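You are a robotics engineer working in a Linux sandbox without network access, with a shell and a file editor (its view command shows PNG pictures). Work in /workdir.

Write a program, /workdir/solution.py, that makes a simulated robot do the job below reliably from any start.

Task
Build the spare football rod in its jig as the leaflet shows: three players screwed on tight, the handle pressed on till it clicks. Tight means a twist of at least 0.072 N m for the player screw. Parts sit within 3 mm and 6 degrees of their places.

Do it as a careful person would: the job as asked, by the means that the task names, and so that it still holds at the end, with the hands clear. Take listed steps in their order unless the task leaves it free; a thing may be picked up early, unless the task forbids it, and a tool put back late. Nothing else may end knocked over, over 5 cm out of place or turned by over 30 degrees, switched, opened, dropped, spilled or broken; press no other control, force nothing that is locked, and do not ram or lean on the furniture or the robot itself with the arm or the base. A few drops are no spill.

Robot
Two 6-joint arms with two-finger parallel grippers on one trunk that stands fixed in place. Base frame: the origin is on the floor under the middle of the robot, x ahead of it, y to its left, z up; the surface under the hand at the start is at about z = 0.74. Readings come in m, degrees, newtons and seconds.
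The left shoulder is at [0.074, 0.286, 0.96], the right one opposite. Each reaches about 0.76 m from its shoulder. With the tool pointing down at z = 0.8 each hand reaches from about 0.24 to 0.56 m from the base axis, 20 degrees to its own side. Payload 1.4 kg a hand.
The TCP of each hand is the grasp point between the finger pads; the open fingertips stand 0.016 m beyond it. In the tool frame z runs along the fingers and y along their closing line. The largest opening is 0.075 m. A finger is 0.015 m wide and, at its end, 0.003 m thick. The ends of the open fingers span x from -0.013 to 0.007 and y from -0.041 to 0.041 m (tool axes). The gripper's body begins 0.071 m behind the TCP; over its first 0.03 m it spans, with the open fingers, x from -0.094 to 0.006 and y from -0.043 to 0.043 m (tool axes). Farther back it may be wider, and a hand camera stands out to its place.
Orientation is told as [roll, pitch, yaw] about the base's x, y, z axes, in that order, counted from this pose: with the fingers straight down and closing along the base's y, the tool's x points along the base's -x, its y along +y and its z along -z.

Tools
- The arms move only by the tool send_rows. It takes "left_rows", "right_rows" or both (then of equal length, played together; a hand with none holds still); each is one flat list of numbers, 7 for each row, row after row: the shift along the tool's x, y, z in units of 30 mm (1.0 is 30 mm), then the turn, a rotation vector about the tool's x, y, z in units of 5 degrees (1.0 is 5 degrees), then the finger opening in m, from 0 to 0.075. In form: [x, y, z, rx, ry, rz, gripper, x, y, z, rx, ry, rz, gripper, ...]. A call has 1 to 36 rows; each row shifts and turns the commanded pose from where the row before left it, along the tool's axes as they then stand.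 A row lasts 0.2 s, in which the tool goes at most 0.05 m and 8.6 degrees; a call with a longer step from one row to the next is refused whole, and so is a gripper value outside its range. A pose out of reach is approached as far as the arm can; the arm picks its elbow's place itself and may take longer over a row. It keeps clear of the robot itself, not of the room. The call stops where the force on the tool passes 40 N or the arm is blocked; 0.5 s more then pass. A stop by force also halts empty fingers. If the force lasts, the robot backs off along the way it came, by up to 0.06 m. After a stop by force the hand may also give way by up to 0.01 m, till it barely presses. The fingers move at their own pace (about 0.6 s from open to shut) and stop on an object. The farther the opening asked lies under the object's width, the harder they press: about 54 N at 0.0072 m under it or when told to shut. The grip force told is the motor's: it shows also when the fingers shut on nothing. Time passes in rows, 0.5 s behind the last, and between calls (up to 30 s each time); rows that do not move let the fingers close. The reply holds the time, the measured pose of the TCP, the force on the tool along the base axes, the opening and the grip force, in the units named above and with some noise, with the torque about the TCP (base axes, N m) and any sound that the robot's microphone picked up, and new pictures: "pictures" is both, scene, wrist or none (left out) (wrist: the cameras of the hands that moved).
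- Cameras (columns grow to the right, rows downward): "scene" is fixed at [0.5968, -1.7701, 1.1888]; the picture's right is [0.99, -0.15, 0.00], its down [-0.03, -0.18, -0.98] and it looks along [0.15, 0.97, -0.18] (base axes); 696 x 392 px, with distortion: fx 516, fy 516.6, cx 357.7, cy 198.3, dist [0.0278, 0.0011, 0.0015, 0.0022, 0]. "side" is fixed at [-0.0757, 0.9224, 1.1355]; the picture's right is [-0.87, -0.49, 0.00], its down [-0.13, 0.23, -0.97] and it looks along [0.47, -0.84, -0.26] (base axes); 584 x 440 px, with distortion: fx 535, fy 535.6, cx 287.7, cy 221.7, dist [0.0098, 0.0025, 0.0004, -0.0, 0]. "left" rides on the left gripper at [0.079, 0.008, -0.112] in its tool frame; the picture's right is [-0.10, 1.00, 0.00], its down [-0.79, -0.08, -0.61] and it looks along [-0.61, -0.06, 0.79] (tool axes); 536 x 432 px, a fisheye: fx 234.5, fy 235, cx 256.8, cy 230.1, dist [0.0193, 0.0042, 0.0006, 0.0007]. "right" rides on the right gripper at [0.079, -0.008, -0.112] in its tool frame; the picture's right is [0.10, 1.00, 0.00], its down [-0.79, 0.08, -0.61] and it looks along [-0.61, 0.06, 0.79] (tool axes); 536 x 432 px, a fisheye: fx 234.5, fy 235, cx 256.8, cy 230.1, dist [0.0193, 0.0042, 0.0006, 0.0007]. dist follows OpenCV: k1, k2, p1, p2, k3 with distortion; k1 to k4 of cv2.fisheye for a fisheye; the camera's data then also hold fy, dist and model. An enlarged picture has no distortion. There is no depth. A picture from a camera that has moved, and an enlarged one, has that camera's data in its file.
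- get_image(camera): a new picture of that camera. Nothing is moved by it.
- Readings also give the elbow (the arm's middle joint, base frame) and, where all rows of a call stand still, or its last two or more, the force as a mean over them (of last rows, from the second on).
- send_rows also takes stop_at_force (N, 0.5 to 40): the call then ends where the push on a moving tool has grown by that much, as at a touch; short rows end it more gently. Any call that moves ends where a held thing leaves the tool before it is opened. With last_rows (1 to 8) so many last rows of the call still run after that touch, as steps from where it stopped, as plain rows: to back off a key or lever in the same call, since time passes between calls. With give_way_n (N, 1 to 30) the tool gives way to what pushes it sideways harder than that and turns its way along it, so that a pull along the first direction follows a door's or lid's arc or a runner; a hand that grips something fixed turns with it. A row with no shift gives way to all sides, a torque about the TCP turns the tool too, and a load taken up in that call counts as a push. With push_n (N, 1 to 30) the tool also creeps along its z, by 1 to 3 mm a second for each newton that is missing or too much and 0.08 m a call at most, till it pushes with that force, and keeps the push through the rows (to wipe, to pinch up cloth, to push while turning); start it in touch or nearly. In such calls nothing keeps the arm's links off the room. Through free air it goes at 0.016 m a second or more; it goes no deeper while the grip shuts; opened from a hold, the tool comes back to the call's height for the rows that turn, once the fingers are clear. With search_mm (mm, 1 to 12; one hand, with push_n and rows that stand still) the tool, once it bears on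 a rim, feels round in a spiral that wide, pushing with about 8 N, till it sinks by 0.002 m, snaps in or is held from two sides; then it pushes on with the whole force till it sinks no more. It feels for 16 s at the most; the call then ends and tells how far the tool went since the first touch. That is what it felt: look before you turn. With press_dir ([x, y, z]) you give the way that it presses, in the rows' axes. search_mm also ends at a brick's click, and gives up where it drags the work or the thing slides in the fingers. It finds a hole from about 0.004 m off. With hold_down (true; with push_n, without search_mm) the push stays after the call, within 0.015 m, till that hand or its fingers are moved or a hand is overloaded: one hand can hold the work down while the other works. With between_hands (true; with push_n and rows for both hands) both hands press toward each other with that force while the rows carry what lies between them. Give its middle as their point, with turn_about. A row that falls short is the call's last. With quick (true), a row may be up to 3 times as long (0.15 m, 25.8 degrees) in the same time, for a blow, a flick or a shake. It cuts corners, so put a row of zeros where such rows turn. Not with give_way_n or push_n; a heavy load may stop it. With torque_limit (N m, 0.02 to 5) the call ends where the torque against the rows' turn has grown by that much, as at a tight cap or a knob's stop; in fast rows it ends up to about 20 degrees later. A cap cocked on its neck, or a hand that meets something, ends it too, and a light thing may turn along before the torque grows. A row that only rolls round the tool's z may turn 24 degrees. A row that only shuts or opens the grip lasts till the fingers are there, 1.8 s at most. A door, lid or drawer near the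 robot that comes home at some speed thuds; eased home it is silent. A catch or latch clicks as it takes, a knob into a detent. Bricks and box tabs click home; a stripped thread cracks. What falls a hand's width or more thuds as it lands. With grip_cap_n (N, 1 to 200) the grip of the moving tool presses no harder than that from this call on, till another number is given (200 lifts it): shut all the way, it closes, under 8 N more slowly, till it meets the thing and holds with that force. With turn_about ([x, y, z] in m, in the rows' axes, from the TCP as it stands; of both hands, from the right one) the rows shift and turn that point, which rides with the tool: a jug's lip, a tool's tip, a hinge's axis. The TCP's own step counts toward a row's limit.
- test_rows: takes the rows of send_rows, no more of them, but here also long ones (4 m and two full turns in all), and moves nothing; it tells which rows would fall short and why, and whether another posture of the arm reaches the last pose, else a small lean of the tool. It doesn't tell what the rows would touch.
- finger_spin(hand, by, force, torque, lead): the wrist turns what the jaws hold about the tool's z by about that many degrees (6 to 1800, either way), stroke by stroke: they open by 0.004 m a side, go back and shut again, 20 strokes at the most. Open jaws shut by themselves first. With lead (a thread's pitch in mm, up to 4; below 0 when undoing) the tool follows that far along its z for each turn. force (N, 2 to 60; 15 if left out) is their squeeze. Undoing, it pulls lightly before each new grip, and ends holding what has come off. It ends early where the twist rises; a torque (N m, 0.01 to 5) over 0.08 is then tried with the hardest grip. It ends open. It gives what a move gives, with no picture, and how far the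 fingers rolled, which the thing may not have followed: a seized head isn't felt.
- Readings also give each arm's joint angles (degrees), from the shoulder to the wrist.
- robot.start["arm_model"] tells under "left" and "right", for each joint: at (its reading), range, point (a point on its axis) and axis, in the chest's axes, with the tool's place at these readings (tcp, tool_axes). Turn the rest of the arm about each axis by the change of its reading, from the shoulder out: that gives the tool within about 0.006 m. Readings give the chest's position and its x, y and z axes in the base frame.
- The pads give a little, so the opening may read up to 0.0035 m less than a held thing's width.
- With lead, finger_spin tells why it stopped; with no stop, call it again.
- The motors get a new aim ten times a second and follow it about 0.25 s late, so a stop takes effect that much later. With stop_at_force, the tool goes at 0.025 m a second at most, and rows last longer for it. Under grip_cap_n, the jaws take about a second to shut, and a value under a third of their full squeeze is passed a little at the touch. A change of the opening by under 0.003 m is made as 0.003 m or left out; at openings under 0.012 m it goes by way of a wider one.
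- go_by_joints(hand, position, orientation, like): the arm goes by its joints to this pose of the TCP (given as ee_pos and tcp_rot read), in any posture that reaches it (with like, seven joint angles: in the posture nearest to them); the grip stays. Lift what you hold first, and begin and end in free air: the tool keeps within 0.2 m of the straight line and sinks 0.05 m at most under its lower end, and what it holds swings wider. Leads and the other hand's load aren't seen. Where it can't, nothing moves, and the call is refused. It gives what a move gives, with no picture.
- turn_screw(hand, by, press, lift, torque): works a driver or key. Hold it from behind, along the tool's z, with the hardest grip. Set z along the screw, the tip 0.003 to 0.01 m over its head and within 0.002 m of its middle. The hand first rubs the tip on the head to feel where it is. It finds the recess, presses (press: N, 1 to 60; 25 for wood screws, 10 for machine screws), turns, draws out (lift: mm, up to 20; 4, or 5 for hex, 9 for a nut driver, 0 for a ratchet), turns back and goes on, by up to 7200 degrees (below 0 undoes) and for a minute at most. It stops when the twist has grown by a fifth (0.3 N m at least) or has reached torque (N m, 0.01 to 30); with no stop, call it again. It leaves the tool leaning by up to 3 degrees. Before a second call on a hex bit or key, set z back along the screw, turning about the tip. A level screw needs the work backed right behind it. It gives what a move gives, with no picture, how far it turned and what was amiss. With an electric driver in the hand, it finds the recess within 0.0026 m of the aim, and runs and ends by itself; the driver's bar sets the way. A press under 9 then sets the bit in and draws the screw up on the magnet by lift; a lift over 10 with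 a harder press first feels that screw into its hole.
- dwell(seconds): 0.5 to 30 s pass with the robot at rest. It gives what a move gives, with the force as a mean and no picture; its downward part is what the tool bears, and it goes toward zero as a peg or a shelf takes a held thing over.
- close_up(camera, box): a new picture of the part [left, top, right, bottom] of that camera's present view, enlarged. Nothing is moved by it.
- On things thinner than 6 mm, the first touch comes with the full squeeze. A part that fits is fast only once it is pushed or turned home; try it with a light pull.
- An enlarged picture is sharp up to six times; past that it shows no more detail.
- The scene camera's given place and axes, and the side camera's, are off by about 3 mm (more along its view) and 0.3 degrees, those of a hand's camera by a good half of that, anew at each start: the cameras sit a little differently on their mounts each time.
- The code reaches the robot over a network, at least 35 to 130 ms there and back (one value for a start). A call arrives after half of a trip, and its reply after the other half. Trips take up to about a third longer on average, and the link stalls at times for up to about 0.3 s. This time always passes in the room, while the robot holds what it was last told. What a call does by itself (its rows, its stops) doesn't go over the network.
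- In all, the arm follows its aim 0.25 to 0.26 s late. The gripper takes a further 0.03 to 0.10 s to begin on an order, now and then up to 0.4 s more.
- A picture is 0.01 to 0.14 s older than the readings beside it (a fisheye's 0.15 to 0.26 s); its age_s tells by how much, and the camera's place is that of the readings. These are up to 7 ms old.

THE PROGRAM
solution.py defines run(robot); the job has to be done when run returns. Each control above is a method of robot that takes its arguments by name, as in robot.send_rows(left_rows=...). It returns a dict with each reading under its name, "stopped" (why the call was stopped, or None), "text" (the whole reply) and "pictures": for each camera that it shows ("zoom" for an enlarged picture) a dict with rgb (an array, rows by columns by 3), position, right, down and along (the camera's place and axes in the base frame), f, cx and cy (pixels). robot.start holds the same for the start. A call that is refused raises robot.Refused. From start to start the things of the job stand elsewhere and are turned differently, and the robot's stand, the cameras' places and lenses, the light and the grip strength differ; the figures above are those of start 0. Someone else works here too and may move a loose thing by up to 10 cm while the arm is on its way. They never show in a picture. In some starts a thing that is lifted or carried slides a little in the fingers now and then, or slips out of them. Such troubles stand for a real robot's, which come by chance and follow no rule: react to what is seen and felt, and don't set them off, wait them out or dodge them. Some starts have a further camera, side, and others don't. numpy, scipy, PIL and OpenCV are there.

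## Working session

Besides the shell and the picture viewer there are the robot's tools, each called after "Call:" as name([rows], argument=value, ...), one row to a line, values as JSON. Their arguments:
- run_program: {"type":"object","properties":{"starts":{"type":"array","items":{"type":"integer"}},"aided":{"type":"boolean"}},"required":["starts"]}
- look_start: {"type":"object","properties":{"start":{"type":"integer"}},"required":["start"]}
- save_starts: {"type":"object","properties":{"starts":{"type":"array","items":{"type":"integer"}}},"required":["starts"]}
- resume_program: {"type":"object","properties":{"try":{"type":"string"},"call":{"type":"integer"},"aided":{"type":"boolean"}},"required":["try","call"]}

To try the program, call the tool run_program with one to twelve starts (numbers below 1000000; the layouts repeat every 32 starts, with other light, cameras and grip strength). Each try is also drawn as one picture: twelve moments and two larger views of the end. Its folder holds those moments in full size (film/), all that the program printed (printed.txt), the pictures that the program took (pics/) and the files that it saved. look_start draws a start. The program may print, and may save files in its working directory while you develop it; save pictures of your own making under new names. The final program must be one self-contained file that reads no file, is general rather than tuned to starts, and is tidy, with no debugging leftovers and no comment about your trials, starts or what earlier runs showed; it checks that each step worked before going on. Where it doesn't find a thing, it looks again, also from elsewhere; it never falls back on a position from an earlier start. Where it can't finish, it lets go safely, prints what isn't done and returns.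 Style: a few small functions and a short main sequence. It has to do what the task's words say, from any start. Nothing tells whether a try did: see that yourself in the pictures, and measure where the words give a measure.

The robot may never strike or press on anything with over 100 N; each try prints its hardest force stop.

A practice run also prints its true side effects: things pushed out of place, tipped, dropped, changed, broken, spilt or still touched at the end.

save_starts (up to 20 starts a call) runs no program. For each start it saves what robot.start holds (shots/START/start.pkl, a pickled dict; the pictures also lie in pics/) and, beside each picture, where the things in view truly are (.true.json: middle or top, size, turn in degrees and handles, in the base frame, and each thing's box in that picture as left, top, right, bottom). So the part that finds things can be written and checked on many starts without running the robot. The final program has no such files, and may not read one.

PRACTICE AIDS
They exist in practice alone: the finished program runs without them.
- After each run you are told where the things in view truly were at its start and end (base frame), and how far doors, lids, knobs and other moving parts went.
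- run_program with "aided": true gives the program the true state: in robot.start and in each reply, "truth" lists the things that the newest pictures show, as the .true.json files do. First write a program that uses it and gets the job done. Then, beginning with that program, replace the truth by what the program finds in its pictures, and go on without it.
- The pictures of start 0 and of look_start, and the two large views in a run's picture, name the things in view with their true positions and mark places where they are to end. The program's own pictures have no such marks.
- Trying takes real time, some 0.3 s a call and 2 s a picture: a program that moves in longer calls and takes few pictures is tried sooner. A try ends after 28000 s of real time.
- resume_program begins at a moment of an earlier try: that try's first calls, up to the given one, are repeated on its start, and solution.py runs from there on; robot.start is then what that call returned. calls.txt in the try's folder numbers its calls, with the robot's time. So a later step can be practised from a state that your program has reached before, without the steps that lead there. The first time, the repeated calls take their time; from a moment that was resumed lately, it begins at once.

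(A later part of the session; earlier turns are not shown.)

```bash
cd /workdir && ls -la . src dev runs && cat build.sh && wc -l src/*.py
```

```text
.:
total 72
drwxr-xr-x  8 agent agent  4096 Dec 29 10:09 .
drwxr-xr-x 22 root  root   4096 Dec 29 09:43 ..
-rwxr-xr-x  1 agent agent   235 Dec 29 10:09 build.sh
drwxr-xr-x  2 agent agent  4096 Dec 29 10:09 dev
-rw-r--r--  1 agent agent   639 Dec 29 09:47 mont.py
drwxr-xr-x  2 agent agent  4096 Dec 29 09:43 pics
drwxr-xr-x  7 agent agent  4096 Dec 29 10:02 runs
drwxr-xr-x 14 agent agent  4096 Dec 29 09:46 shots
-rw-r--r--  1 agent agent 26297 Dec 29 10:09 solution.py
drwxr-xr-x  2 agent agent  4096 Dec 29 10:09 src
drwxr-xr-x  3 agent agent  4096 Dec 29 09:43 start0

dev:
total 52
drwxr-xr-x 2 agent agent 4096 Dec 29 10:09 .
drwxr-xr-x 8 agent agent 4096 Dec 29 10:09 ..
-rw-r--r-- 1 agent agent 3570 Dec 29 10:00 calib.py
-rw-r--r-- 1 agent agent 1745 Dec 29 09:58 dbg.py
-rw-r--r-- 1 agent agent 1444 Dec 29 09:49 e1.py
-rw-r--r-- 1 agent agent 2895 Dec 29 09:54 e2.py
-rw-r--r-- 1 agent agent 1467 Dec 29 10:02 e3.py
-rw-r--r-- 1 agent agent 1738 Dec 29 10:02 kin.py
-rw-r--r-- 1 agent agent 1394 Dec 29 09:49 mv.py
-rw-r--r-- 1 agent agent 1200 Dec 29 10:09 tools.py
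-rw-r--r-- 1 agent agent 9581 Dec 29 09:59 vis.py

runs:
total 28
drwxr-xr-x 7 agent agent 4096 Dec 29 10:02 .
drwxr-xr-x 8 agent agent 4096 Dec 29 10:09 ..
drwxr-xr-x 4 agent agent 4096 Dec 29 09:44 001_start0
drwxr-xr-x 4 agent agent 4096 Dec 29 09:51 003_start0
drwxr-xr-x 4 agent agent 4096 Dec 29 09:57 004_start1
drwxr-xr-x 4 agent agent 4096 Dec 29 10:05 005_start1
drwxr-xr-x 4 agent agent 4096 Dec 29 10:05 005_start2

src:
total 44
drwxr-xr-x 2 agent agent  4096 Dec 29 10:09 .
drwxr-xr-x 8 agent agent  4096 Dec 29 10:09 ..
-rw-r--r-- 1 agent agent  5196 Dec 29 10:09 a_geometry.py
-rw-r--r-- 1 agent agent 10259 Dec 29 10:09 b_vision.py
-rw-r--r-- 1 agent agent  1151 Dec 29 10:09 c_shapes.py
-rw-r--r-- 1 agent agent  8081 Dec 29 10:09 d_arm.py
-rw-r--r-- 1 agent agent  1610 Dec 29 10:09 e_find.py
#!/bin/bash
# build.sh [dev files...]: concatenates the sources (and test hooks) into solution.py
cd /workdir; cat src/*.py "$@" > solution.py; cat src/*.py > /tmp/core.py; python3 -c "import ast;ast.parse(open('solution.py').read())"
  143 src/a_geometry.py
  193 src/b_vision.py
   26 src/c_shapes.py
  157 src/d_arm.py
   24 src/e_find.py
  543 total
```

```bash
cd /workdir && cat src/a_geometry.py src/b_vision.py
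```

```text
"""Builds the spare football rod in its jig: back halves, rod, front halves, screws, handle.

Everything is placed in the jig's frame: the origin lies on the rod's line in the middle nest,
x points to the players' heads, y along the rod to the stop and z up. Lengths are in m and angles
in degrees, but shapes are written in mm. Parts are found by fitting their outlines to the hand
cameras' pictures; the jig's outline tells each arm where it truly is.
"""
import itertools
import time

import cv2
import numpy as np
from scipy.spatial.transform import Rotation

MM = 0.001
X, Y, Z = np.eye(3)
DOWN = np.diag([-1.0, 1.0, -1.0])
TABLE, BOARD = -58 * MM, -18 * MM
NESTS = (190 * MM, 0.0, -190 * MM)


class Trouble(Exception):
    """A step did not work."""


# ---------------------------------------------------------------- geometry

def unit(v):
    v = np.asarray(v, float)
    return v / np.maximum(np.linalg.norm(v, axis=-1, keepdims=True), 1e-12)


def pose(R=np.eye(3), p=(0, 0, 0)):
    T = np.zeros(np.broadcast_shapes(np.shape(R)[:-2], np.shape(p)[:-1]) + (4, 4))
    T[..., :3, :3], T[..., :3, 3], T[..., 3, 3] = R, p, 1
    return T


def shift(x=0, y=0, z=0):
    return pose(p=np.stack(np.broadcast_arrays(x, y, z), -1))


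def turn(axis, degrees):
    angle = np.radians(degrees)[..., None, None]
    cross = np.cross(np.eye(3), axis)
    return pose(np.eye(3) + np.sin(angle) * cross + (1 - np.cos(angle)) * cross @ cross)


def inv(T):
    R = np.swapaxes(T[..., :3, :3], -1, -2)
    return pose(R, -(R @ T[..., :3, 3:])[..., 0])


def apply(T, points):
    return np.asarray(points) @ np.swapaxes(T[..., :3, :3], -1, -2) + (T[:3, 3] if T.ndim == 2 else T[..., None, :3, 3])


def twist(move):
    """The pose that a shift and a rotation vector (radians) give."""
    return pose(Rotation.from_rotvec(move[..., 3:]).as_matrix(), move[..., :3])


def untwist(T):
    return np.concatenate([T[..., :3, 3], Rotation.from_matrix(T[..., :3, :3]).as_rotvec()], -1)


def apart(A, B):
    """Distance and angle between two poses."""
    move = untwist(inv(A) @ B)
    return np.linalg.norm(move[..., :3], axis=-1), np.degrees(np.linalg.norm(move[..., 3:], axis=-1))


def between(A, B, steps):
    """Poses along the straight way from A to B, without A."""
    return A @ twist(np.outer(np.arange(1, steps + 1) / steps, untwist(inv(A) @ B)))


def heading(T):
    return np.degrees(np.arctan2(T[..., 1, 0], T[..., 0, 0]))


def doubt(mm, degrees):
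    """The covariance of a pose that is unsure by so much along and about its axes."""
    return np.diag(np.r_[np.ones(3) * mm * MM, np.radians(np.ones(3) * degrees)] ** 2)


def carried(T):
    """The matrix that retells a small move of a frame for the frame that lies at T in it."""
    R = T[:3, :3].T
    return np.block([[R, -R @ np.cross(np.eye(3), T[:3, 3])], [np.zeros((3, 3)), R]])


def hand_at(tip, yaw=0, tilt=0, lean=0):
    """The tool's pose with its fingertips at `tip`; tilt leans it over its camera, lean along its jaws."""
    return pose(p=tip) @ turn(Z, yaw) @ turn(X, lean) @ turn(Y, -np.asarray(tilt)) @ pose(DOWN) @ shift(z=-TIP)


# ---------------------------------------------------------------- kinematics

TIP = 16 * MM
SHOULDERS = {'left': (0.06, 0.3, 0.96), 'right': (0.06, -0.3, 0.96)}
UPPER, FORE, CRANK = 0.264, np.hypot(0.06, 0.245), np.arctan2(0.06, 0.245)
LINKS = ((Z, (0, 0, 0)), (Y, (0.02, 0, 0)), (Y, (0, 0, UPPER)), (Y, (-0.06, 0, 0.245)), (-X, (0, 0, 0.074)), (Z, (0, 0, 0)))
FLANGE = np.array([0.044, 0, 0.1663])
LIMITS = np.array([[-100, -80, 28, -84, -84, -115], [100, 110, 168, 85, 84, 115]])


def frames(q):
    """The frame of each joint and of the tool, from the shoulder."""
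    chain = [np.eye(4)]
    for k, (axis, offset) in enumerate(LINKS):
        chain.append(chain[-1] @ pose(p=offset) @ turn(axis, q[..., k]))
    return chain[1:] + [chain[-1] @ pose(p=FLANGE)]


def forward(q):
    return frames(q)[-1]


def inverse(T):
    """Joint angles for a tool pose told from the shoulder; out of reach, the elbow comes out straight."""
    wrist = T[..., :3, 3] - T[..., :3, :3] @ FLANGE
    yaw = np.degrees(np.arctan2(wrist[..., 1], wrist[..., 0]))
    local = turn(Z, -yaw) @ T
    pitch = np.arctan2(local[..., 0, 2], local[..., 2, 2]) % (2 * np.pi)
    side = np.degrees(np.arcsin(np.clip(local[..., 1, 2], -1, 1)))
    roll = heading(turn(X, side) @ turn(Y, -np.degrees(pitch)) @ local)
    out = np.hypot(wrist[..., 0], wrist[..., 1]) - 0.02 - 0.074 * np.sin(pitch)
    up = wrist[..., 2] - 0.074 * np.cos(pitch)
    bend = np.arccos(np.clip((out ** 2 + up ** 2 - UPPER ** 2 - FORE ** 2) / (2 * UPPER * FORE), -1, 1))
    shoulder = np.degrees(np.arctan2(out, up) - np.arctan2(FORE * np.sin(bend), UPPER + FORE * np.cos(bend)))
    elbow = np.degrees(bend + CRANK)
    return np.stack([yaw, shoulder, elbow, np.degrees(pitch) - shoulder - elbow, side, roll], -1)


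def jacobian(q):
    """The tool's small moves, in its own axes, for a degree of each joint."""
    return untwist(inv(forward(q)) @ forward(q + 0.01 * np.eye(6))).T / 0.01


def spare(q):
    """How many degrees the joints keep from their limits."""
    return np.minimum(q - LIMITS[0], LIMITS[1] - q).min(-1)


# ---------------------------------------------------------------- outlines and how they are fitted

ANY, DARK, BLUE, WARM, RED = (0, 0, 0), (-.58, -.58, -.58), (-.9, -.2, .5), (.7, 0, -.7), (.5, -.9, -.4)


class Shape:
    """A thing's edges and solid boxes. An edge point holds its place, its tangent, the normals of the two
    faces that meet there, the radius of their fillet and how the thing's colour differs from what lies behind."""

    def __init__(self, step=2.0):
        self.step, self.rows, self.solids, self.dark = step, np.zeros((0, 16)), [], []

    def add(self, points, tangent, n1, n2, radius, tone):
        columns = [points * MM, tangent, n1, n2, [radius * MM], tone]
        self.rows = np.vstack([self.rows, np.hstack([np.broadcast_to(c, (len(points), np.shape(c)[-1])) for c in columns])])

    def edge(self, a, b, n1, n2, radius=0, tone=ANY, step=None):
        a, b = np.array(a, float), np.array(b, float)
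        n = max(1, int(np.linalg.norm(b - a) / (step or self.step) + 0.37))
        self.add(a + np.outer((np.arange(n) + 0.5) / n, b - a), unit(b - a), unit(n1), unit(n2), radius, tone)

    def solid(self, a, b, inset=0):
        self.solids.append(np.array([np.minimum(a, b) + inset, np.maximum(a, b) - inset]) * MM)

    def box(self, a, b, radius=0, tone=ANY, step=None):
        self.solid(a, b, 0.35 * radius)
        if tone == DARK:
            self.dark.append(self.solids[-1])
        corner = np.array([np.minimum(a, b) + radius, np.maximum(a, b) - radius], float)
        for (j, k), sj, sk in itertools.product(((1, 2), (2, 0), (0, 1)), (0, 1), (0, 1)):
            ends = corner.copy()
            ends[:, j], ends[:, k] = corner[sj, j], corner[sk, k]
            self.edge(*ends, np.eye(3)[j] * (2 * sj - 1), np.eye(3)[k] * (2 * sk - 1), radius, tone, step)

    def ring(self, centre, radius, normal=Z, tone=ANY, n=16, hole=False):
        """The rim of a round face, or of a hole in a face."""
        u = unit(np.cross(normal, (0.3, 0.5, 0.7)))
        angle = np.arange(n)[:, None] * 2 * np.pi / n
        out = np.cos(angle) * u + np.sin(angle) * np.cross(normal, u)
        self.add(centre + radius * out, np.cross(normal, out), normal, unit(normal + 0.01 * out) if hole else out, 0, tone)

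    def tube(self, a, b, radius, tone=ANY, step=None):
        u = unit(np.cross(np.subtract(b, a), (0.3, 0.5, 0.7)))
        v = np.cross(unit(np.subtract(b, a)), u)
        for n1, n2 in ((u, v), (v, -u), (-u, -v), (-v, u)):
            self.edge(a, b, n1, n2, radius, tone, step)


def project(lens, points):
    """The pixels of points that are told in the camera's own axes."""
    off = np.maximum(np.linalg.norm(points[..., :2], axis=-1, keepdims=True), 1e-9)
    if lens.get('model') == 'fisheye':
        angle = np.arctan2(off, points[..., 2:])
        out = angle * np.polyval(np.r_[lens['dist'][::-1], 1], angle ** 2)
    else:
        out = off / np.maximum(points[..., 2:], MM)
    return points[..., :2] / off * out * (lens['f'], lens.get('fy', lens['f'])) + (lens['cx'], lens['cy'])


def sample(image, pixels):
    return cv2.remap(image, pixels.astype(np.float32), None, cv2.INTER_LINEAR, borderMode=cv2.BORDER_REPLICATE)


class View:
    """A picture, the pose `eye` of its camera, and the pixels that the hand leaves `free`."""

    def __init__(self, picture, eye):
        self.lens, self.eye = picture, eye
        self.rgb = picture['rgb'].astype(np.float32)
        self.free = np.zeros(self.rgb.shape[:2], np.uint8)
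        self.free[3:-3, 3:-3] = 1

    def project(self, points):
        return project(self.lens, (points - self.eye[:3, 3]) @ self.eye[:3, :3])

    def sees(self, pixels):
        rows, columns = self.free.shape
        return self.free[np.clip(pixels[..., 1], 0, rows - 1).astype(int), np.clip(pixels[..., 0], 0, columns - 1).astype(int)] > 0

    def cover(self, points, margin):
        """Leaves out what the hull of these points hides."""
        hull = cv2.convexHull(np.clip(self.project(points), -3000, 3000).astype(np.int32))
        cv2.fillConvexPoly(self.free, hull, 0)
        cv2.polylines(self.free, [hull], True, 0, 2 * margin)

    def plan(self, low, high, z, step):
        """The level plane at z as seen from above: its points, their colours and which of them are in view."""
        x, y = np.meshgrid(np.arange(low[0], high[0], step), np.arange(low[1], high[1], step), indexing='ij')
        points = np.stack([x, y, np.full(x.shape, z)], -1)
        pixels = self.project(points)
        return points, sample(self.rgb, pixels), self.sees(pixels)


def behind(points, eye, solids, inset):
    """Which of the points one of the boxes hides from the eye."""
    if not len(solids):
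        return np.zeros(len(points), bool)
    t = (np.array(solids) + [[inset], [-inset]] - points[:, None, None]) / ((eye - points)[:, None, None] + 1e-12)
    near, far = t.min(2).max(2), t.max(2).min(2)
    return ((near < far) & (far > 0) & (near < 1)).any(1)


def outline(view, shape, T, others=()):
    """The edge points that show when the shape lies at T: place on the shape, pixel, outward normal, tone."""
    eye = apply(inv(T), view.eye[:3, 3])
    rows = shape.rows[view.sees(view.project(apply(T, shape.rows[:, :3])))]
    points, tangent, n1, n2, radius, tone = np.split(rows, [3, 6, 9, 12, 13], 1)
    ray = unit(eye - points)
    f1, f2 = (n1 * ray).sum(1), (n2 * ray).sum(1)
    rim, hole = f1 * f2 < 0, ((n1 * n2).sum(1) > 0.99) & (f1 > 0.15)
    crease = (np.minimum(f1, f2) > 0.12) & (radius[:, 0] == 0)
    out = unit(np.cross(tangent, ray))
    out *= np.sign((out * np.where(hole[:, None], n2 - n1, n1 + n2)).sum(1, keepdims=True) + 1e-15)
    points = points + radius * out
    pixels = view.project(apply(T, points))
    normal = unit(view.project(apply(T, points + 0.1 * MM * tangent)) - pixels)[:, ::-1] * (1, -1)
    normal *= np.sign((normal * (view.project(apply(T, points + 0.1 * MM * out)) - pixels)).sum(1, keepdims=True))
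    keep = (rim | hole | crease) & view.sees(pixels) & (np.abs((ray * tangent).sum(1)) < 0.96)
    keep[keep] = ~behind(points[keep], eye, shape.solids, 0.25 * MM)
    black = keep & (tone == DARK).all(1) & ~hole
    keep[black] = ~behind((points + 0.6 * MM * out)[black], (points - 0.03 * ray)[black], shape.dark, 0)
    for other, place in others:
        keep[keep] = ~behind(apply(inv(place) @ T, points[keep]), apply(inv(place), view.eye[:3, 3]), other.solids, -0.5 * MM)
    return points[keep], pixels[keep], normal[keep], (tone * (rim | hole)[:, None])[keep]


def motion(view, T, points, pixels):
    """How the points' pixels follow each of the six small moves of the shape."""
    return np.moveaxis(view.project(apply(T @ twist(np.eye(6) * 1e-5), points)) - pixels, 0, -1) / 1e-5


def contrast(step, tone):
    """How much a colour step, inside less outside, looks like the edge that is expected."""
    return np.where(tone.any(-1), np.maximum((step * tone).sum(-1), 0), 0.7 * np.linalg.norm(step, axis=-1))


def search(view, shape, T, unsure, others=(), tries=1500):
    """Places a shape roughly: ever narrower random tries, scored on ever sharper copies of the picture."""
    rng = np.random.default_rng(0)
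    seen = outline(view, shape, T, others)
    if len(seen[0]) < 10:
        return T
    pick = rng.permutation(len(seen[0]))[:160]
    points, pixels, normal, tone = (part[pick] for part in seen)
    spread = np.linalg.cholesky(unsure)
    follow = motion(view, T, points, pixels) @ spread
    width = np.sqrt((follow ** 2).sum((1, 2)).mean() / 2)
    moves = np.vstack([np.zeros(6), rng.normal(size=(tries, 6))])
    for shrink in (0.4, 0.2, 0.1, 0.05):
        blur = float(np.clip(width * shrink * 0.5, 1.2, 7))
        image = cv2.GaussianBlur(view.rgb, (0, 0), blur * 0.7)
        at = pixels + np.einsum('nij,mj->mni', follow, moves)
        strength = contrast(sample(image, at - blur * normal) - sample(image, at + blur * normal), tone)
        best = moves[np.argsort(0.003 * (moves ** 2).sum(1) - (strength / (strength + 40)).mean(1))[:15]]
        moves = np.vstack([best, best[rng.integers(15, size=tries // 2)] + rng.normal(size=(tries // 2, 6)) * shrink])
    return T @ twist(spread @ best[0])


def peaks(view, pixels, normal, tone, reach):
    """The edges of the picture that lie across each outline point: their offsets and strengths (0 to 1)."""
    k = np.arange(-reach - 2, reach + 3)
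    line = pixels[:, None] + k[:, None] * normal[:, None]
    colour = sum(sample(view.rgb, line + side * normal[:, None, ::-1] * (1, -1)) for side in (-1.5, 0, 1.5)) / 3
    step = contrast(colour[:, :-2] - colour[:, 2:], tone[:, None])
    before, here, after = step[:, :-2], step[:, 1:-1], step[:, 2:]
    top = (here >= before) & (here > after) & (here > 4)
    offset = k[2:-2] + 0.5 * (after - before) / np.maximum(2 * here - before - after, 1e-6)
    return top * offset, top * here / (here + 15) * np.sqrt(here / (here.max(1, keepdims=True) + 1e-6))


def fit(view, shape, T, unsure, others=(), rough=True):
    """Places a shape on the picture's edges. Gives its pose, the share of its outline that was found,
    and the information that the picture holds about the pose."""
    start, prior = T, np.linalg.inv(unsure)
    if rough:
        T = search(view, shape, T, unsure, others)
    for reach in (8, 5, 3):
        points, pixels, normal, tone = outline(view, shape, T, others)
        if len(points) < 10:
            return start, 0.0, np.zeros((6, 6))
        follow = np.einsum('ni,nij->nj', normal, motion(view, T, points, pixels))
        offset, strength = peaks(view, pixels, normal, tone, reach)
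        gone, move = untwist(inv(start) @ T), np.zeros(6)
        for width in np.geomspace(reach * 0.6, max(0.6, reach * 0.2), 6):
            weight = strength * np.exp(-0.5 * ((offset - (follow @ move)[:, None]) / width) ** 2)
            weight /= (weight.sum(1, keepdims=True) + 0.15) * max(1.0, width) ** 2
            information = follow.T * weight.sum(1) @ follow
            move = np.linalg.solve(information + prior, follow.T @ (weight * offset).sum(1) - prior @ gone)
        T = T @ twist(move)
    found = ((np.abs(offset - (follow @ move)[:, None]) < 1.3) & (strength > 0.25)).any(1)
    return T, found.mean(), information
```

```bash
cd /workdir && cat src/c_shapes.py src/d_arm.py src/e_find.py dev/tools.py
```

```text
# ---------------------------------------------------------------- the things' shapes

def jig_shape():
    shape = Shape(3)
    for y in np.array(NESTS) / MM:
        for side in (1, -1):
            shape.box((-22.5, y + side * 15.55, -18), (21.25, y + side * 20.05, -13.1), 0.9, DARK)
            shape.box((16.8, y + side * 11.3, -18), (21.25, y + side * 15.55, -13.1), 0.9, DARK)
            shape.box((-77, y + side * 11.7, -18), (-62.15, y + side * 15.65, -7.05), 0.9, DARK)
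        shape.box((-81.25, y - 15.65, -18), (-77, y + 15.65, -7.05), 0.9, DARK)
        shape.box((-77, y - 11, -18), (-58.1, y + 11, -12.2), 0.9, DARK)
    shape.box((-91.55, -234, -36), (48.45, 288, -18), 1.5, ANY, 6)
    shape.box((-20.6, 270.1, -18), (18.4, 286.4, 9), 1.5, WARM)
    return shape


JIG = jig_shape()
FINGER = np.array([(x, y, z) for z, back, thick in ((16, -6, 3), (-12, -34, 6.5), (-45, -70, 19), (-71, -94, 30))
                   for x in (6, back) for y in (0, thick)]) * MM
PALM = np.array(list(itertools.product((-94, 6), (-62, 62), (-71, -130)))) * MM


def finger(side, width):
    return FINGER * (1, side, 1) + (0, side * width / 2, 0)


# ---------------------------------------------------------------- an arm

STICTION = np.array([0.28, 0.85, 0.5, 0.35, 0.45, 0.45])
PLAY = np.array([0.18, 0, 0, 0, 0, 0.35])
DRIFT = doubt(1.5, 0.5)


def camera_pose(picture):
    axes = np.array([picture['right'], picture['down'], picture['along']]).T
    return pose(Rotation.from_matrix(axes).as_matrix(), picture['position'])


class Arm:
    """An arm with its camera. Its readings are off, so a Kalman filter, fed with views of the jig, keeps an
    `error`: where the shoulder lies, the joints' offsets, and a rest that drifts as the tool moves."""

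    def __init__(self, robot, hand):
        self.robot, self.hand, self.opening = robot, hand, 0.075
        self.error = np.r_[np.subtract(SHOULDERS[hand], (0.5, 0.15, 0.74 - TABLE)), np.zeros(12)]
        self.unsure = np.diag(np.r_[0.1, 0.1, 0.005, 1, 1, 1, 3, 3, 3, np.sqrt(np.diag(DRIFT))] ** 2)
        self.q, self.slack = None, np.zeros(6)
        self.read(robot.start)
        self.aim = self.q.copy()
        self.lens = robot.start['pictures'][hand]
        self.mount, self.mount_error = inv(self.told) @ camera_pose(self.lens), np.eye(4)

    def read(self, reply):
        self.reply, self.width = reply, reply[self.hand + '_grip_width']
        R = Rotation.from_euler('xyz', reply[self.hand + '_tcp_rot'], degrees=True).as_matrix()
        self.told = pose(R @ DOWN, reply[self.hand + '_ee_pos'])
        q = inverse(pose(p=-np.array(SHOULDERS[self.hand])) @ self.told)
        if self.q is not None:
            self.slack = np.clip(self.slack - (q - self.q), -PLAY, PLAY)
            distance, angle = apart(forward(self.q), forward(q))
            keep = np.r_[np.ones(9), np.full(6, np.exp(-(distance + angle * 0.003) / 0.2))]
            self.error *= keep
            self.unsure *= np.outer(keep, keep)
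            self.unsure[9:, 9:] += DRIFT * (1 - keep[-1] ** 2) + doubt(0.2, 0.05)
        self.q = q

    def at(self, q):
        """Where the tool truly is at these readings."""
        return pose(p=self.error[:3]) @ forward(q + self.error[3:9]) @ twist(self.error[9:])

    def joints(self, T):
        """The readings at which the tool truly is at T."""
        return inverse(pose(p=-self.error[:3]) @ T @ inv(twist(self.error[9:]))) - self.error[3:9]

    @property
    def tool(self):
        return self.at(self.q + self.slack)

    def effect(self):
        """How the tool follows each part of `error`."""
        return np.hstack([np.vstack([self.tool[:3, :3].T, np.zeros((3, 3))]), jacobian(self.q + self.error[3:9]), np.eye(6)])

    def doubt_of(self, T):
        """How unsure the arm is of where a thing that lies at T shows in its pictures."""
        effect = carried(inv(self.tool) @ T) @ self.effect()
        return effect @ self.unsure @ effect.T

    def learn(self, tool, information):
        """Takes in a measured pose of the tool."""
        noise = np.linalg.inv(information + np.linalg.inv(doubt(1000, 300))) + doubt(0.1, 0.05)
        before = self.error.copy()
        for _ in range(3):
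            effect = self.effect()
            gain = self.unsure @ effect.T @ np.linalg.inv(effect @ self.unsure @ effect.T + noise)
            self.error = before + gain @ (untwist(inv(self.tool) @ tool) + effect @ (self.error - before))
        self.unsure -= gain @ effect @ self.unsure

    def send(self, aims, opening=None, **options):
        """Commands joint angles, one after the other; gives the reason if the call was stopped."""
        self.opening = self.opening if opening is None else opening
        way = [forward(self.aim)]
        for T in forward(np.atleast_2d(aims)):
            distance, angle = apart(way[-1], T)
            way += list(between(way[-1], T, int(max(distance / 0.048, angle / 8.4)) + 1))
        for first in range(0, len(way) - 1, 36):
            part = np.array(way[first:first + 37])
            rows = untwist(inv(part[:-1]) @ part[1:]) / np.r_[[0.03] * 3, [np.radians(5)] * 3]
            rows = np.c_[rows, np.full(len(rows), self.opening)]
            self.read(self.robot.send_rows(**{self.hand + '_rows': rows.ravel().tolist()}, **options))
            self.aim = inverse(part[-1])
            if self.reply['stopped']:
                self.aim = self.q.copy()
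                return self.reply['stopped']

    def follow(self, way, opening=None, **options):
        """Goes through these readings, each joint commanded ahead by as much as it sticks."""
        aims, lead, rest = [], np.clip(self.aim - self.q, -STICTION, STICTION), self.q + self.slack
        for q in way:
            moving = np.abs(q - rest) > 0.1
            lead = np.where(moving, np.sign(q - rest) * (0.9 * STICTION + PLAY), lead)
            rest = np.where(moving, q, rest)
            aims.append(q + lead)
        return self.send(aims, opening, **options)

    def glide(self, T, opening=None, step=0.02, **options):
        """Goes straight to T."""
        distance, angle = apart(self.tool, T)
        way = self.joints(between(self.tool, T, int(max(distance / step, angle / 6)) + 1))
        if spare(way).min() < -2.5:
            raise Trouble('a pose is out of reach')
        return self.follow(way, opening, **options)

    def settle(self, T, within=0.5 * MM, point=(0, 0, TIP), tries=8):
        """Nudges the joints till a point of the tool is where T puts it. The wrist moves only if it must."""
        for _ in range(tries):
            miss = apply(inv(self.tool) @ T, point) - point
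            step = self.joints(T) - self.q - self.slack
            step[3:] *= np.abs(step[3:]) > 0.45
            if np.linalg.norm(miss) < within and not step[3:].any():
                return True
            effect = (carried(pose(p=point)) @ jacobian(self.q))[:3]
            step[:3] = np.linalg.solve(effect[:, :3], miss - effect[:, 3:] @ step[3:])
            step[:3] *= np.linalg.norm(effect[:, :3] * step[:3], axis=0) > 0.4 * within
            way, lead = np.sign(step), self.aim - self.q
            ahead = way * (np.clip(way * lead, 0.7 * STICTION, 1.5 * STICTION) + PLAY + way * self.slack)
            self.send(np.where(way != 0, self.q + step + ahead, self.aim))
        return False

    def grip(self, opening, force=200):
        return self.send([self.aim] * 3, opening, grip_cap_n=force)

    def look(self, points=None, margin=12):
        """The camera's whole picture, or an enlarged one of these points."""
        time.sleep(0.25)
        if points is None:
            picture = self.robot.get_image(camera=self.hand)['pictures'][self.hand]
        else:
            size = np.array(self.lens['rgb'].shape[1::-1])
            pixels = np.clip(project(self.lens, apply(inv(self.tool @ self.mount_error @ self.mount), points)), 0, size)
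            half = np.clip(np.ptp(pixels, axis=0).max() / 2 + margin, 40, 150)
            middle = np.clip((pixels.min(0) + pixels.max(0)) / 2, half * 0.8, size - half * 0.8)
            box = np.clip([middle - half, middle + half], 0, size).astype(int).ravel().tolist()
            picture = self.robot.close_up(camera=self.hand, box=box)['pictures']['zoom']
        held = self.mount_error @ inv(self.told) @ camera_pose(picture)
        view = View(picture, self.tool @ held)
        view.held, margin = held, int(picture['f'] / 90) + 1
        for side, k in itertools.product((1, -1), (0, 4, 8)):
            view.cover(apply(self.tool, finger(side, self.width)[k:k + 8]), margin)
        view.cover(apply(self.tool, PALM), margin)
        return view

    def fix(self, view, others=(), shape=JIG, guess=np.eye(4), unsure=None):
        """Finds the jig in the view and learns from it where the tool is; says whether that worked."""
        unsure = 2 * self.doubt_of(np.eye(4)) if unsure is None else unsure
        seen, share, information = fit(view, shape, guess, unsure, others)
        if share < 0.55:
            return False
        back = carried(inv(self.tool) @ seen)
        self.learn(inv(seen) @ self.tool, back.T @ information @ back / 4)
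        view.eye = self.tool @ view.held
        return True


# ---------------------------------------------------------------- finding things

def find_jig(arm, view):
    """Matches a plan of the board, light wood with dark nests, for each likely error of the camera's axes."""
    step, eye = 3 * MM, view.eye
    corner = np.array([-0.105, -0.25])
    x, y = np.meshgrid(np.arange(corner[0], 0.065, step), np.arange(corner[1], 0.305, step), indexing='ij')
    board = np.full(x.shape, 0.4, np.float32)
    for (low, high), shade in [(JIG.solids[-2], 1)] + [(solid, 0) for solid in JIG.dark]:
        board[(x > low[0] - MM) & (x < high[0] + MM) & (y > low[1] - MM) & (y < high[1] + MM)] = shade
    board -= cv2.GaussianBlur(board, (0, 0), 8)
    best = []
    for angles in itertools.product((-5, -2.5, 0, 2.5, 5), (-5, -2.5, 0, 2.5, 5), (-8, -4, 0, 4, 8)):
        view.eye = pose(Rotation.from_euler('xyz', angles, degrees=True).as_matrix() @ eye[:3, :3], eye[:3, 3])
        points, colour, seen = view.plan(corner - (0.15, 0.25), (0.2, 0.55), BOARD + 4 * MM, step)
        wood = np.log(np.maximum(colour[..., 0] - 0.5 * colour[..., 2], 0) + 20)
        wood = (wood - cv2.GaussianBlur(wood * seen, (0, 0), 8) / (cv2.GaussianBlur(seen * np.float32(1), (0, 0), 8) + 1e-3)) * seen
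        match = cv2.matchTemplate(wood.astype(np.float32), board, cv2.TM_CCOEFF_NORMED)
        place = points[np.unravel_index(match.argmax(), match.shape)][:2] - corner
        best.append((match.max(), eye @ inv(view.eye) @ shift(*place)))
    view.eye = eye
    return any(arm.fix(view, guess=guess, unsure=doubt(4, 1.5)) for _, guess in sorted(best, key=lambda b: -b[0])[:3])
import pickle, glob, sys
from PIL import Image
np.set_printoptions(precision=3, suppress=True, linewidth=200)
def draw(view, items, scale=1, text=''):
    im = cv2.resize(view.lens['rgb'], None, fx=scale, fy=scale, interpolation=cv2.INTER_CUBIC)
    im[cv2.resize(view.free, im.shape[1::-1], interpolation=cv2.INTER_NEAREST) == 0, 2] //= 2
    for it in items:
        P, uv, n, tone = outline(view, *it)
        for u, t in zip(uv, tone):
            cv2.circle(im, tuple(int(x) for x in ((u + 0.5) * scale - 0.5) * 16), 12, (255, 0, 0) if t.any() else (0, 255, 0), -1, cv2.LINE_AA, 4)
    cv2.putText(im, text, (5, 18), 0, 0.55, (255, 255, 0), 2)
    return im
def sheet(ims, out, cols=2, scale=1):
    if scale != 1: ims = [cv2.resize(i, None, fx=scale, fy=scale, interpolation=cv2.INTER_AREA) for i in ims]
    h = max(i.shape[0] for i in ims); w = max(i.shape[1] for i in ims)
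    M = np.zeros((h * ((len(ims) + cols - 1) // cols), w * cols, 3), np.uint8)
    for k, i in enumerate(ims): M[k // cols * h:k // cols * h + i.shape[0], k % cols * w:k % cols * w + i.shape[1]] = i
    Image.fromarray(M).save(out)
def mm(T):
    d = untwist(T); return np.r_[d[:3] * 1000, np.degrees(d[3:])].round(1)
```

View /workdir/start0/pics/000_scene.png

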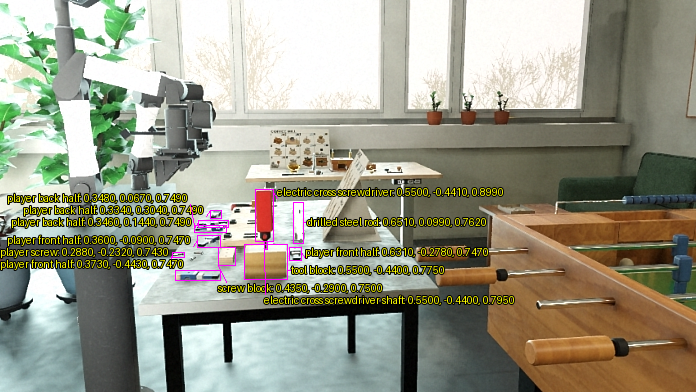

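```bash
cd /workdir && cat dev/calib.py dev/e2.py && ls runs/003_start0/pics | head -100 && cat shots/0/*.true.json | head -c 3000; ls shots/0 shots/0/pics
```

```text
from scipy.optimize import least_squares
def bundle(make, par, free, obs, rounds=3, spread=np.array([.004]*3+[.03]*3), reaches=(4,3)):
    """obs: list of [view, T, others]; refines par (dict) and the poses"""
    for it in range(rounds):
        shape = make(par); H = np.zeros((len(free),)*2); g = np.zeros(len(free)); ss = nn = 0
        shapes = [make({**par, k: par[k] + 1e-5}) for k in free]
        for o in obs:
            o[1], q, _ = fit(o[0], shape, o[1], spread, o[2], reaches)
            if q < 0.4: continue
            idx, target, normal, w = fit.last
            P, uv, _, _ = outline(o[0], shape, o[1], (), idx)
            r = ((target - uv) * normal).sum(1)
            Jp = np.einsum('ni,nij->nj', normal, motion(o[0], o[1], P, uv))
            Js = np.stack([((outline(o[0], s, o[1], (), idx)[1] - uv) * normal).sum(1) / 1e-5 for s in shapes], 1)
            A = Jp.T * w @ Jp + np.eye(6); B = Jp.T * w @ Js
            H += Js.T * w @ Js - B.T @ np.linalg.solve(A, B)
            g += Js.T * w @ r - B.T @ np.linalg.solve(A, Jp.T * w @ r)
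            ss += (w * r * r).sum(); nn += w.sum()
        d = np.linalg.solve(H + np.eye(len(free)) * 2, g)
        for k, v in zip(free, d): par[k] += float(np.clip(v, -1, 1))
    print('rms', np.sqrt(ss / nn), {k: round(par[k], 2) for k in free})
FINGER = np.array([[6,0,16],[-6,0,16],[6,3,16],[-6,3,16],[6,7,-10],[-32,0,-10],[-32,7,-10],[6,0,-71],[6,34,-71],[-94,0,-71],[-94,34,-71]])*MM
def mask_fingers(view, T, width):
    for s in (1,-1):
        P = FINGER*(1,s,1)+(0,s*width/2,0)
        P = np.vstack([P]+[P*(1-t)+P[k]*t for k in range(4) for t in (.3,.6)])
        cv2.fillConvexPoly(view.free, cv2.convexHull(np.clip(view.project(apply(T,P)),-3000,3000).astype(np.int32)), 0)
    view.free[:] = cv2.erode(view.free, np.ones((25,25),np.uint8), borderValue=1)
def toolT(r,h): return pose(tool_rot(r[h+'_tcp_rot']), r[h+'_ee_pos'])
def jig_make(p):
    s = Shape(3.0)
    for y in (-190,0,190):
        for k in (1,-1):
            def b(x0,x1,y0,y1,h):
                s.box((x0,y+min(k*y0,k*y1),-18-3),(x1,y+max(k*y0,k*y1),-18+h),p['r'],DARK)
            def b(x0,x1,y0,y1,h):
                s.box((x0,y+min(k*y0,k*y1),-18),(x1,y+max(k*y0,k*y1),-18+h),p['r'],DARK)
            b(p['rx0'],p['rx1'],p['ry0'],p['ry1'],p['rh'])
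            b(p['sx0'],p['rx1'],p['sy0'],p['ry0'],p['rh'])
            b(p['px1'],p['px2'],p['py0'],p['py1'],p['ph'])
        s.box((p['px0'],y-p['py1'],-18),(p['px1'],y+p['py1'],-18+p['ph']),p['r'],DARK)
        s.box((p['px1'],y-p['fy'],-18),(p['fx'],y+p['fy'],-18+p['fh']),p['r'],DARK)
    s.box((p['bx0'],p['by0'],-18-p['bh']),(p['bx0']+140,p['by1'],-18),p['br'],ANY,6)
    s.box((p['tx0'],p['ty0'],-18),(p['tx1'],p['ty1'],-18+p['th']),p['br'],WARM)
    return s
JP = dict(r=1.0,rx0=-23,rx1=20.5,ry0=15.6,ry1=19.6,rh=5,sx0=16.5,sy0=11.5,px0=-84.5,px1=-80.5,px2=-64,py0=11.6,py1=15.6,ph=15,fy=11,fx=-60,fh=9,bx0=-91,by0=-234,by1=286,bh=18,br=1.5,tx0=-24,tx1=16,ty0=268,ty1=283,th=30)
JP = dict(r=0.9,rx0=-22.5,rx1=21.25,ry0=15.55,ry1=20.05,rh=4.9,sx0=16.8,sy0=11.3,px0=-81.25,px1=-77,px2=-62.15,py0=11.7,py1=15.65,ph=10.95,fy=11,fx=-58.1,fh=5.8,bx0=-91.55,by0=-234,by1=288,bh=18,br=1.5,tx0=-20.6,tx1=18.4,ty0=270.1,ty1=286.4,th=27)
def fk(model, q):
    T = np.eye(4)
    for i in range(7):
        if i == 2: continue
        R = rot(unit(model['axis'][i]), q[i] - model['at'][i]); p = np.array(model['point'][i])
        T = T @ pose(R, p - R @ p)
    return pose(p=(0,0,0.96)) @ T @ pose(Rot.from_matrix(np.array(model['tool_axes']).T).as_matrix(), model['tcp'])
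def aim(r, cam, P, half):
    p = r['pictures'][cam]; d = np.asarray(P) - p['position']
    c = np.array([d @ p['right'], d @ p['down'], d @ p['along']])
    if p['model'] == 'fisheye':
        n = np.hypot(*c[:2]); uv = c[:2] / n * np.arctan2(n, c[2]) * p['f']
    else: uv = c[:2] / c[2] * p['f']
    uv += (p['cx'], p['cy'])
    return [int(v) for v in (uv[0] - half, uv[1] - half * .75, uv[0] + half, uv[1] + half * .75)]
def run(robot):
    L, R = Arm(robot, 'left'), Arm(robot, 'right')
    log = []
    y0 = 0.19
    for P in ([0.48,y0+.23,.77],[0.48,y0,.77],[0.48,y0-.19,.77],[0.63,y0+.3,.76],[0.63,y0+.1,.76],[0.63,y0-.12,.76]):
        for cam in ('side','scene'):
            log.append(('fixed', robot.close_up(camera=cam, box=aim(robot.start, cam, P, 50))))
    def look(a, P, tag, half=100):
        cam = a.T @ pose(np.array([[-.1,-.79,-.61],[1,-.08,-.06],[0,-.61,.79]]) if a.hand=='left' else np.array([[.1,-.79,-.61],[1,.08,.06],[0,-.61,.79]]), (0.079,0,-0.112))
        p = dict(position=cam[:3,3], right=cam[:3,0], down=cam[:3,1], along=cam[:3,2], model='fisheye', f=234.5, cx=256.8, cy=230.1)
        r = robot.close_up(camera=a.hand, box=aim({'pictures':{'c':p}}, 'c', P, half))
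        log.append((tag, r, a.r, a.cmd.copy()))
    R.move(tool([0.30,-0.2,0.98],0,0))
    N = np.array([0.465, y0, 0.77])
    L.move(tool([0.45,y0,0.90],0,10))
    for p,yaw,tilt in [((.45,0,.88),0,10),((.49,0,.83),0,10),((.49,0,.83),0,25),((.49,0,.83),0,40),((.49,0,.83),30,20),((.48,0.02,.83),60,20),((.47,0.02,.83),90,10),((.47,0.02,.83),90,-20),((.47,0,.83),45,0),((.47,0,.83),-30,10),((.47,-.02,.83),-60,10),((.46,-.02,.83),-90,10),((.46,-.02,.83),-90,30),((.46,-.02,.83),-120,10),((.44,0,.85),-60,-10),((.40,0,.85),0,-15),((.40,0,.92),0,0),((.49,0,.83),0,10)]:
        T = tool(np.array(p)+[0,y0,0],yaw,tilt); q,sp = ik('left',T)
        if sp<0.002 or abs(q[3])>86 or abs(q[5])>116: print('skip',p,yaw,tilt,q,sp); continue
        L.move(T, pictures=None) if False else L.move(T)
        look(L, N, 'big')
    base = L.cmd.copy()
    for ax in range(3):
        for d in (1,2,4,6,8,10,8,6,4,2,0,-2,-4,-8,0):
            T = base.copy(); T[ax,3] += d/1000
            L.move(T); print('    ', L.r['left_joint angles'], ik('left',T)[0].round(1))
            look(L, N, 'small')
    L.move(tool([0.42,0.12,0.90],-90,0), grip=0.03)
    R.move(tool([0.42,-0.06,0.90],90,35))
    for g in (0.075,0.0):
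        L.move(L.cmd, grip=g); L.move(L.cmd)
        log.append(('finger', robot.get_image(camera='right')))
    L.move(tool([0.42,0.10,0.90],0,0), grip=0.0)
    log.append(('finger', robot.get_image(camera='right')))
    look(R, [0.42,0.10,0.93], 'finger', 110)
    look(R, [0.42,0.10,0.90], 'finger', 45)
    for cam in ('side','scene'):
        log.append(('finger', robot.close_up(camera=cam, box=aim(robot.start, cam, [0.42,0.10,0.99], 70))))
    pickle.dump(log, open('log.pkl','wb'))
000_left.json
000_left.png
000_right.json
000_right.png
000_scene.json
000_scene.png
000_side.json
000_side.png
008_left.json
008_left.png
009_zoom.json
009_zoom.png
012_left.json
012_left.png
013_zoom.json
013_zoom.png
014_zoom.json
014_zoom.png
017_left.json
017_left.png
018_zoom.json
018_zoom.png
022_left.json
022_left.png
023_zoom.json
023_zoom.png
026_left.json
026_left.png
027_zoom.json
027_zoom.png
030_left.json
030_left.png
031_zoom.json
031_zoom.png
036_right.json
036_right.png
037_zoom.json
037_zoom.png
039_right.json
039_right.png
040_zoom.json
040_zoom.png
041_zoom.json
041_zoom.png
043_right.json
043_right.png
044_zoom.json
044_zoom.png
046_right.json
046_right.png
047_zoom.json
047_zoom.png
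050_right.json
050_right.png
051_zoom.json
051_zoom.png
054_right.json
054_right.png
056_zoom.json
056_zoom.png
058_right.json
058_right.png
059_zoom.json
059_zoom.png
061_right.json
061_right.png
062_zoom.json
062_zoom.png
064_right.json
064_right.png
065_zoom.json
065_zoom.png
shots/0:
pics
start.pkl

shots/0/pics:
000_left.json
000_left.png
000_left.true.json
000_right.json
000_right.png
000_right.true.json
000_scene.json
000_scene.png
000_scene.true.json
000_side.json
000_side.png
000_side.true.jsoncat: 'shots/0/*.true.json': No such file or directory
```

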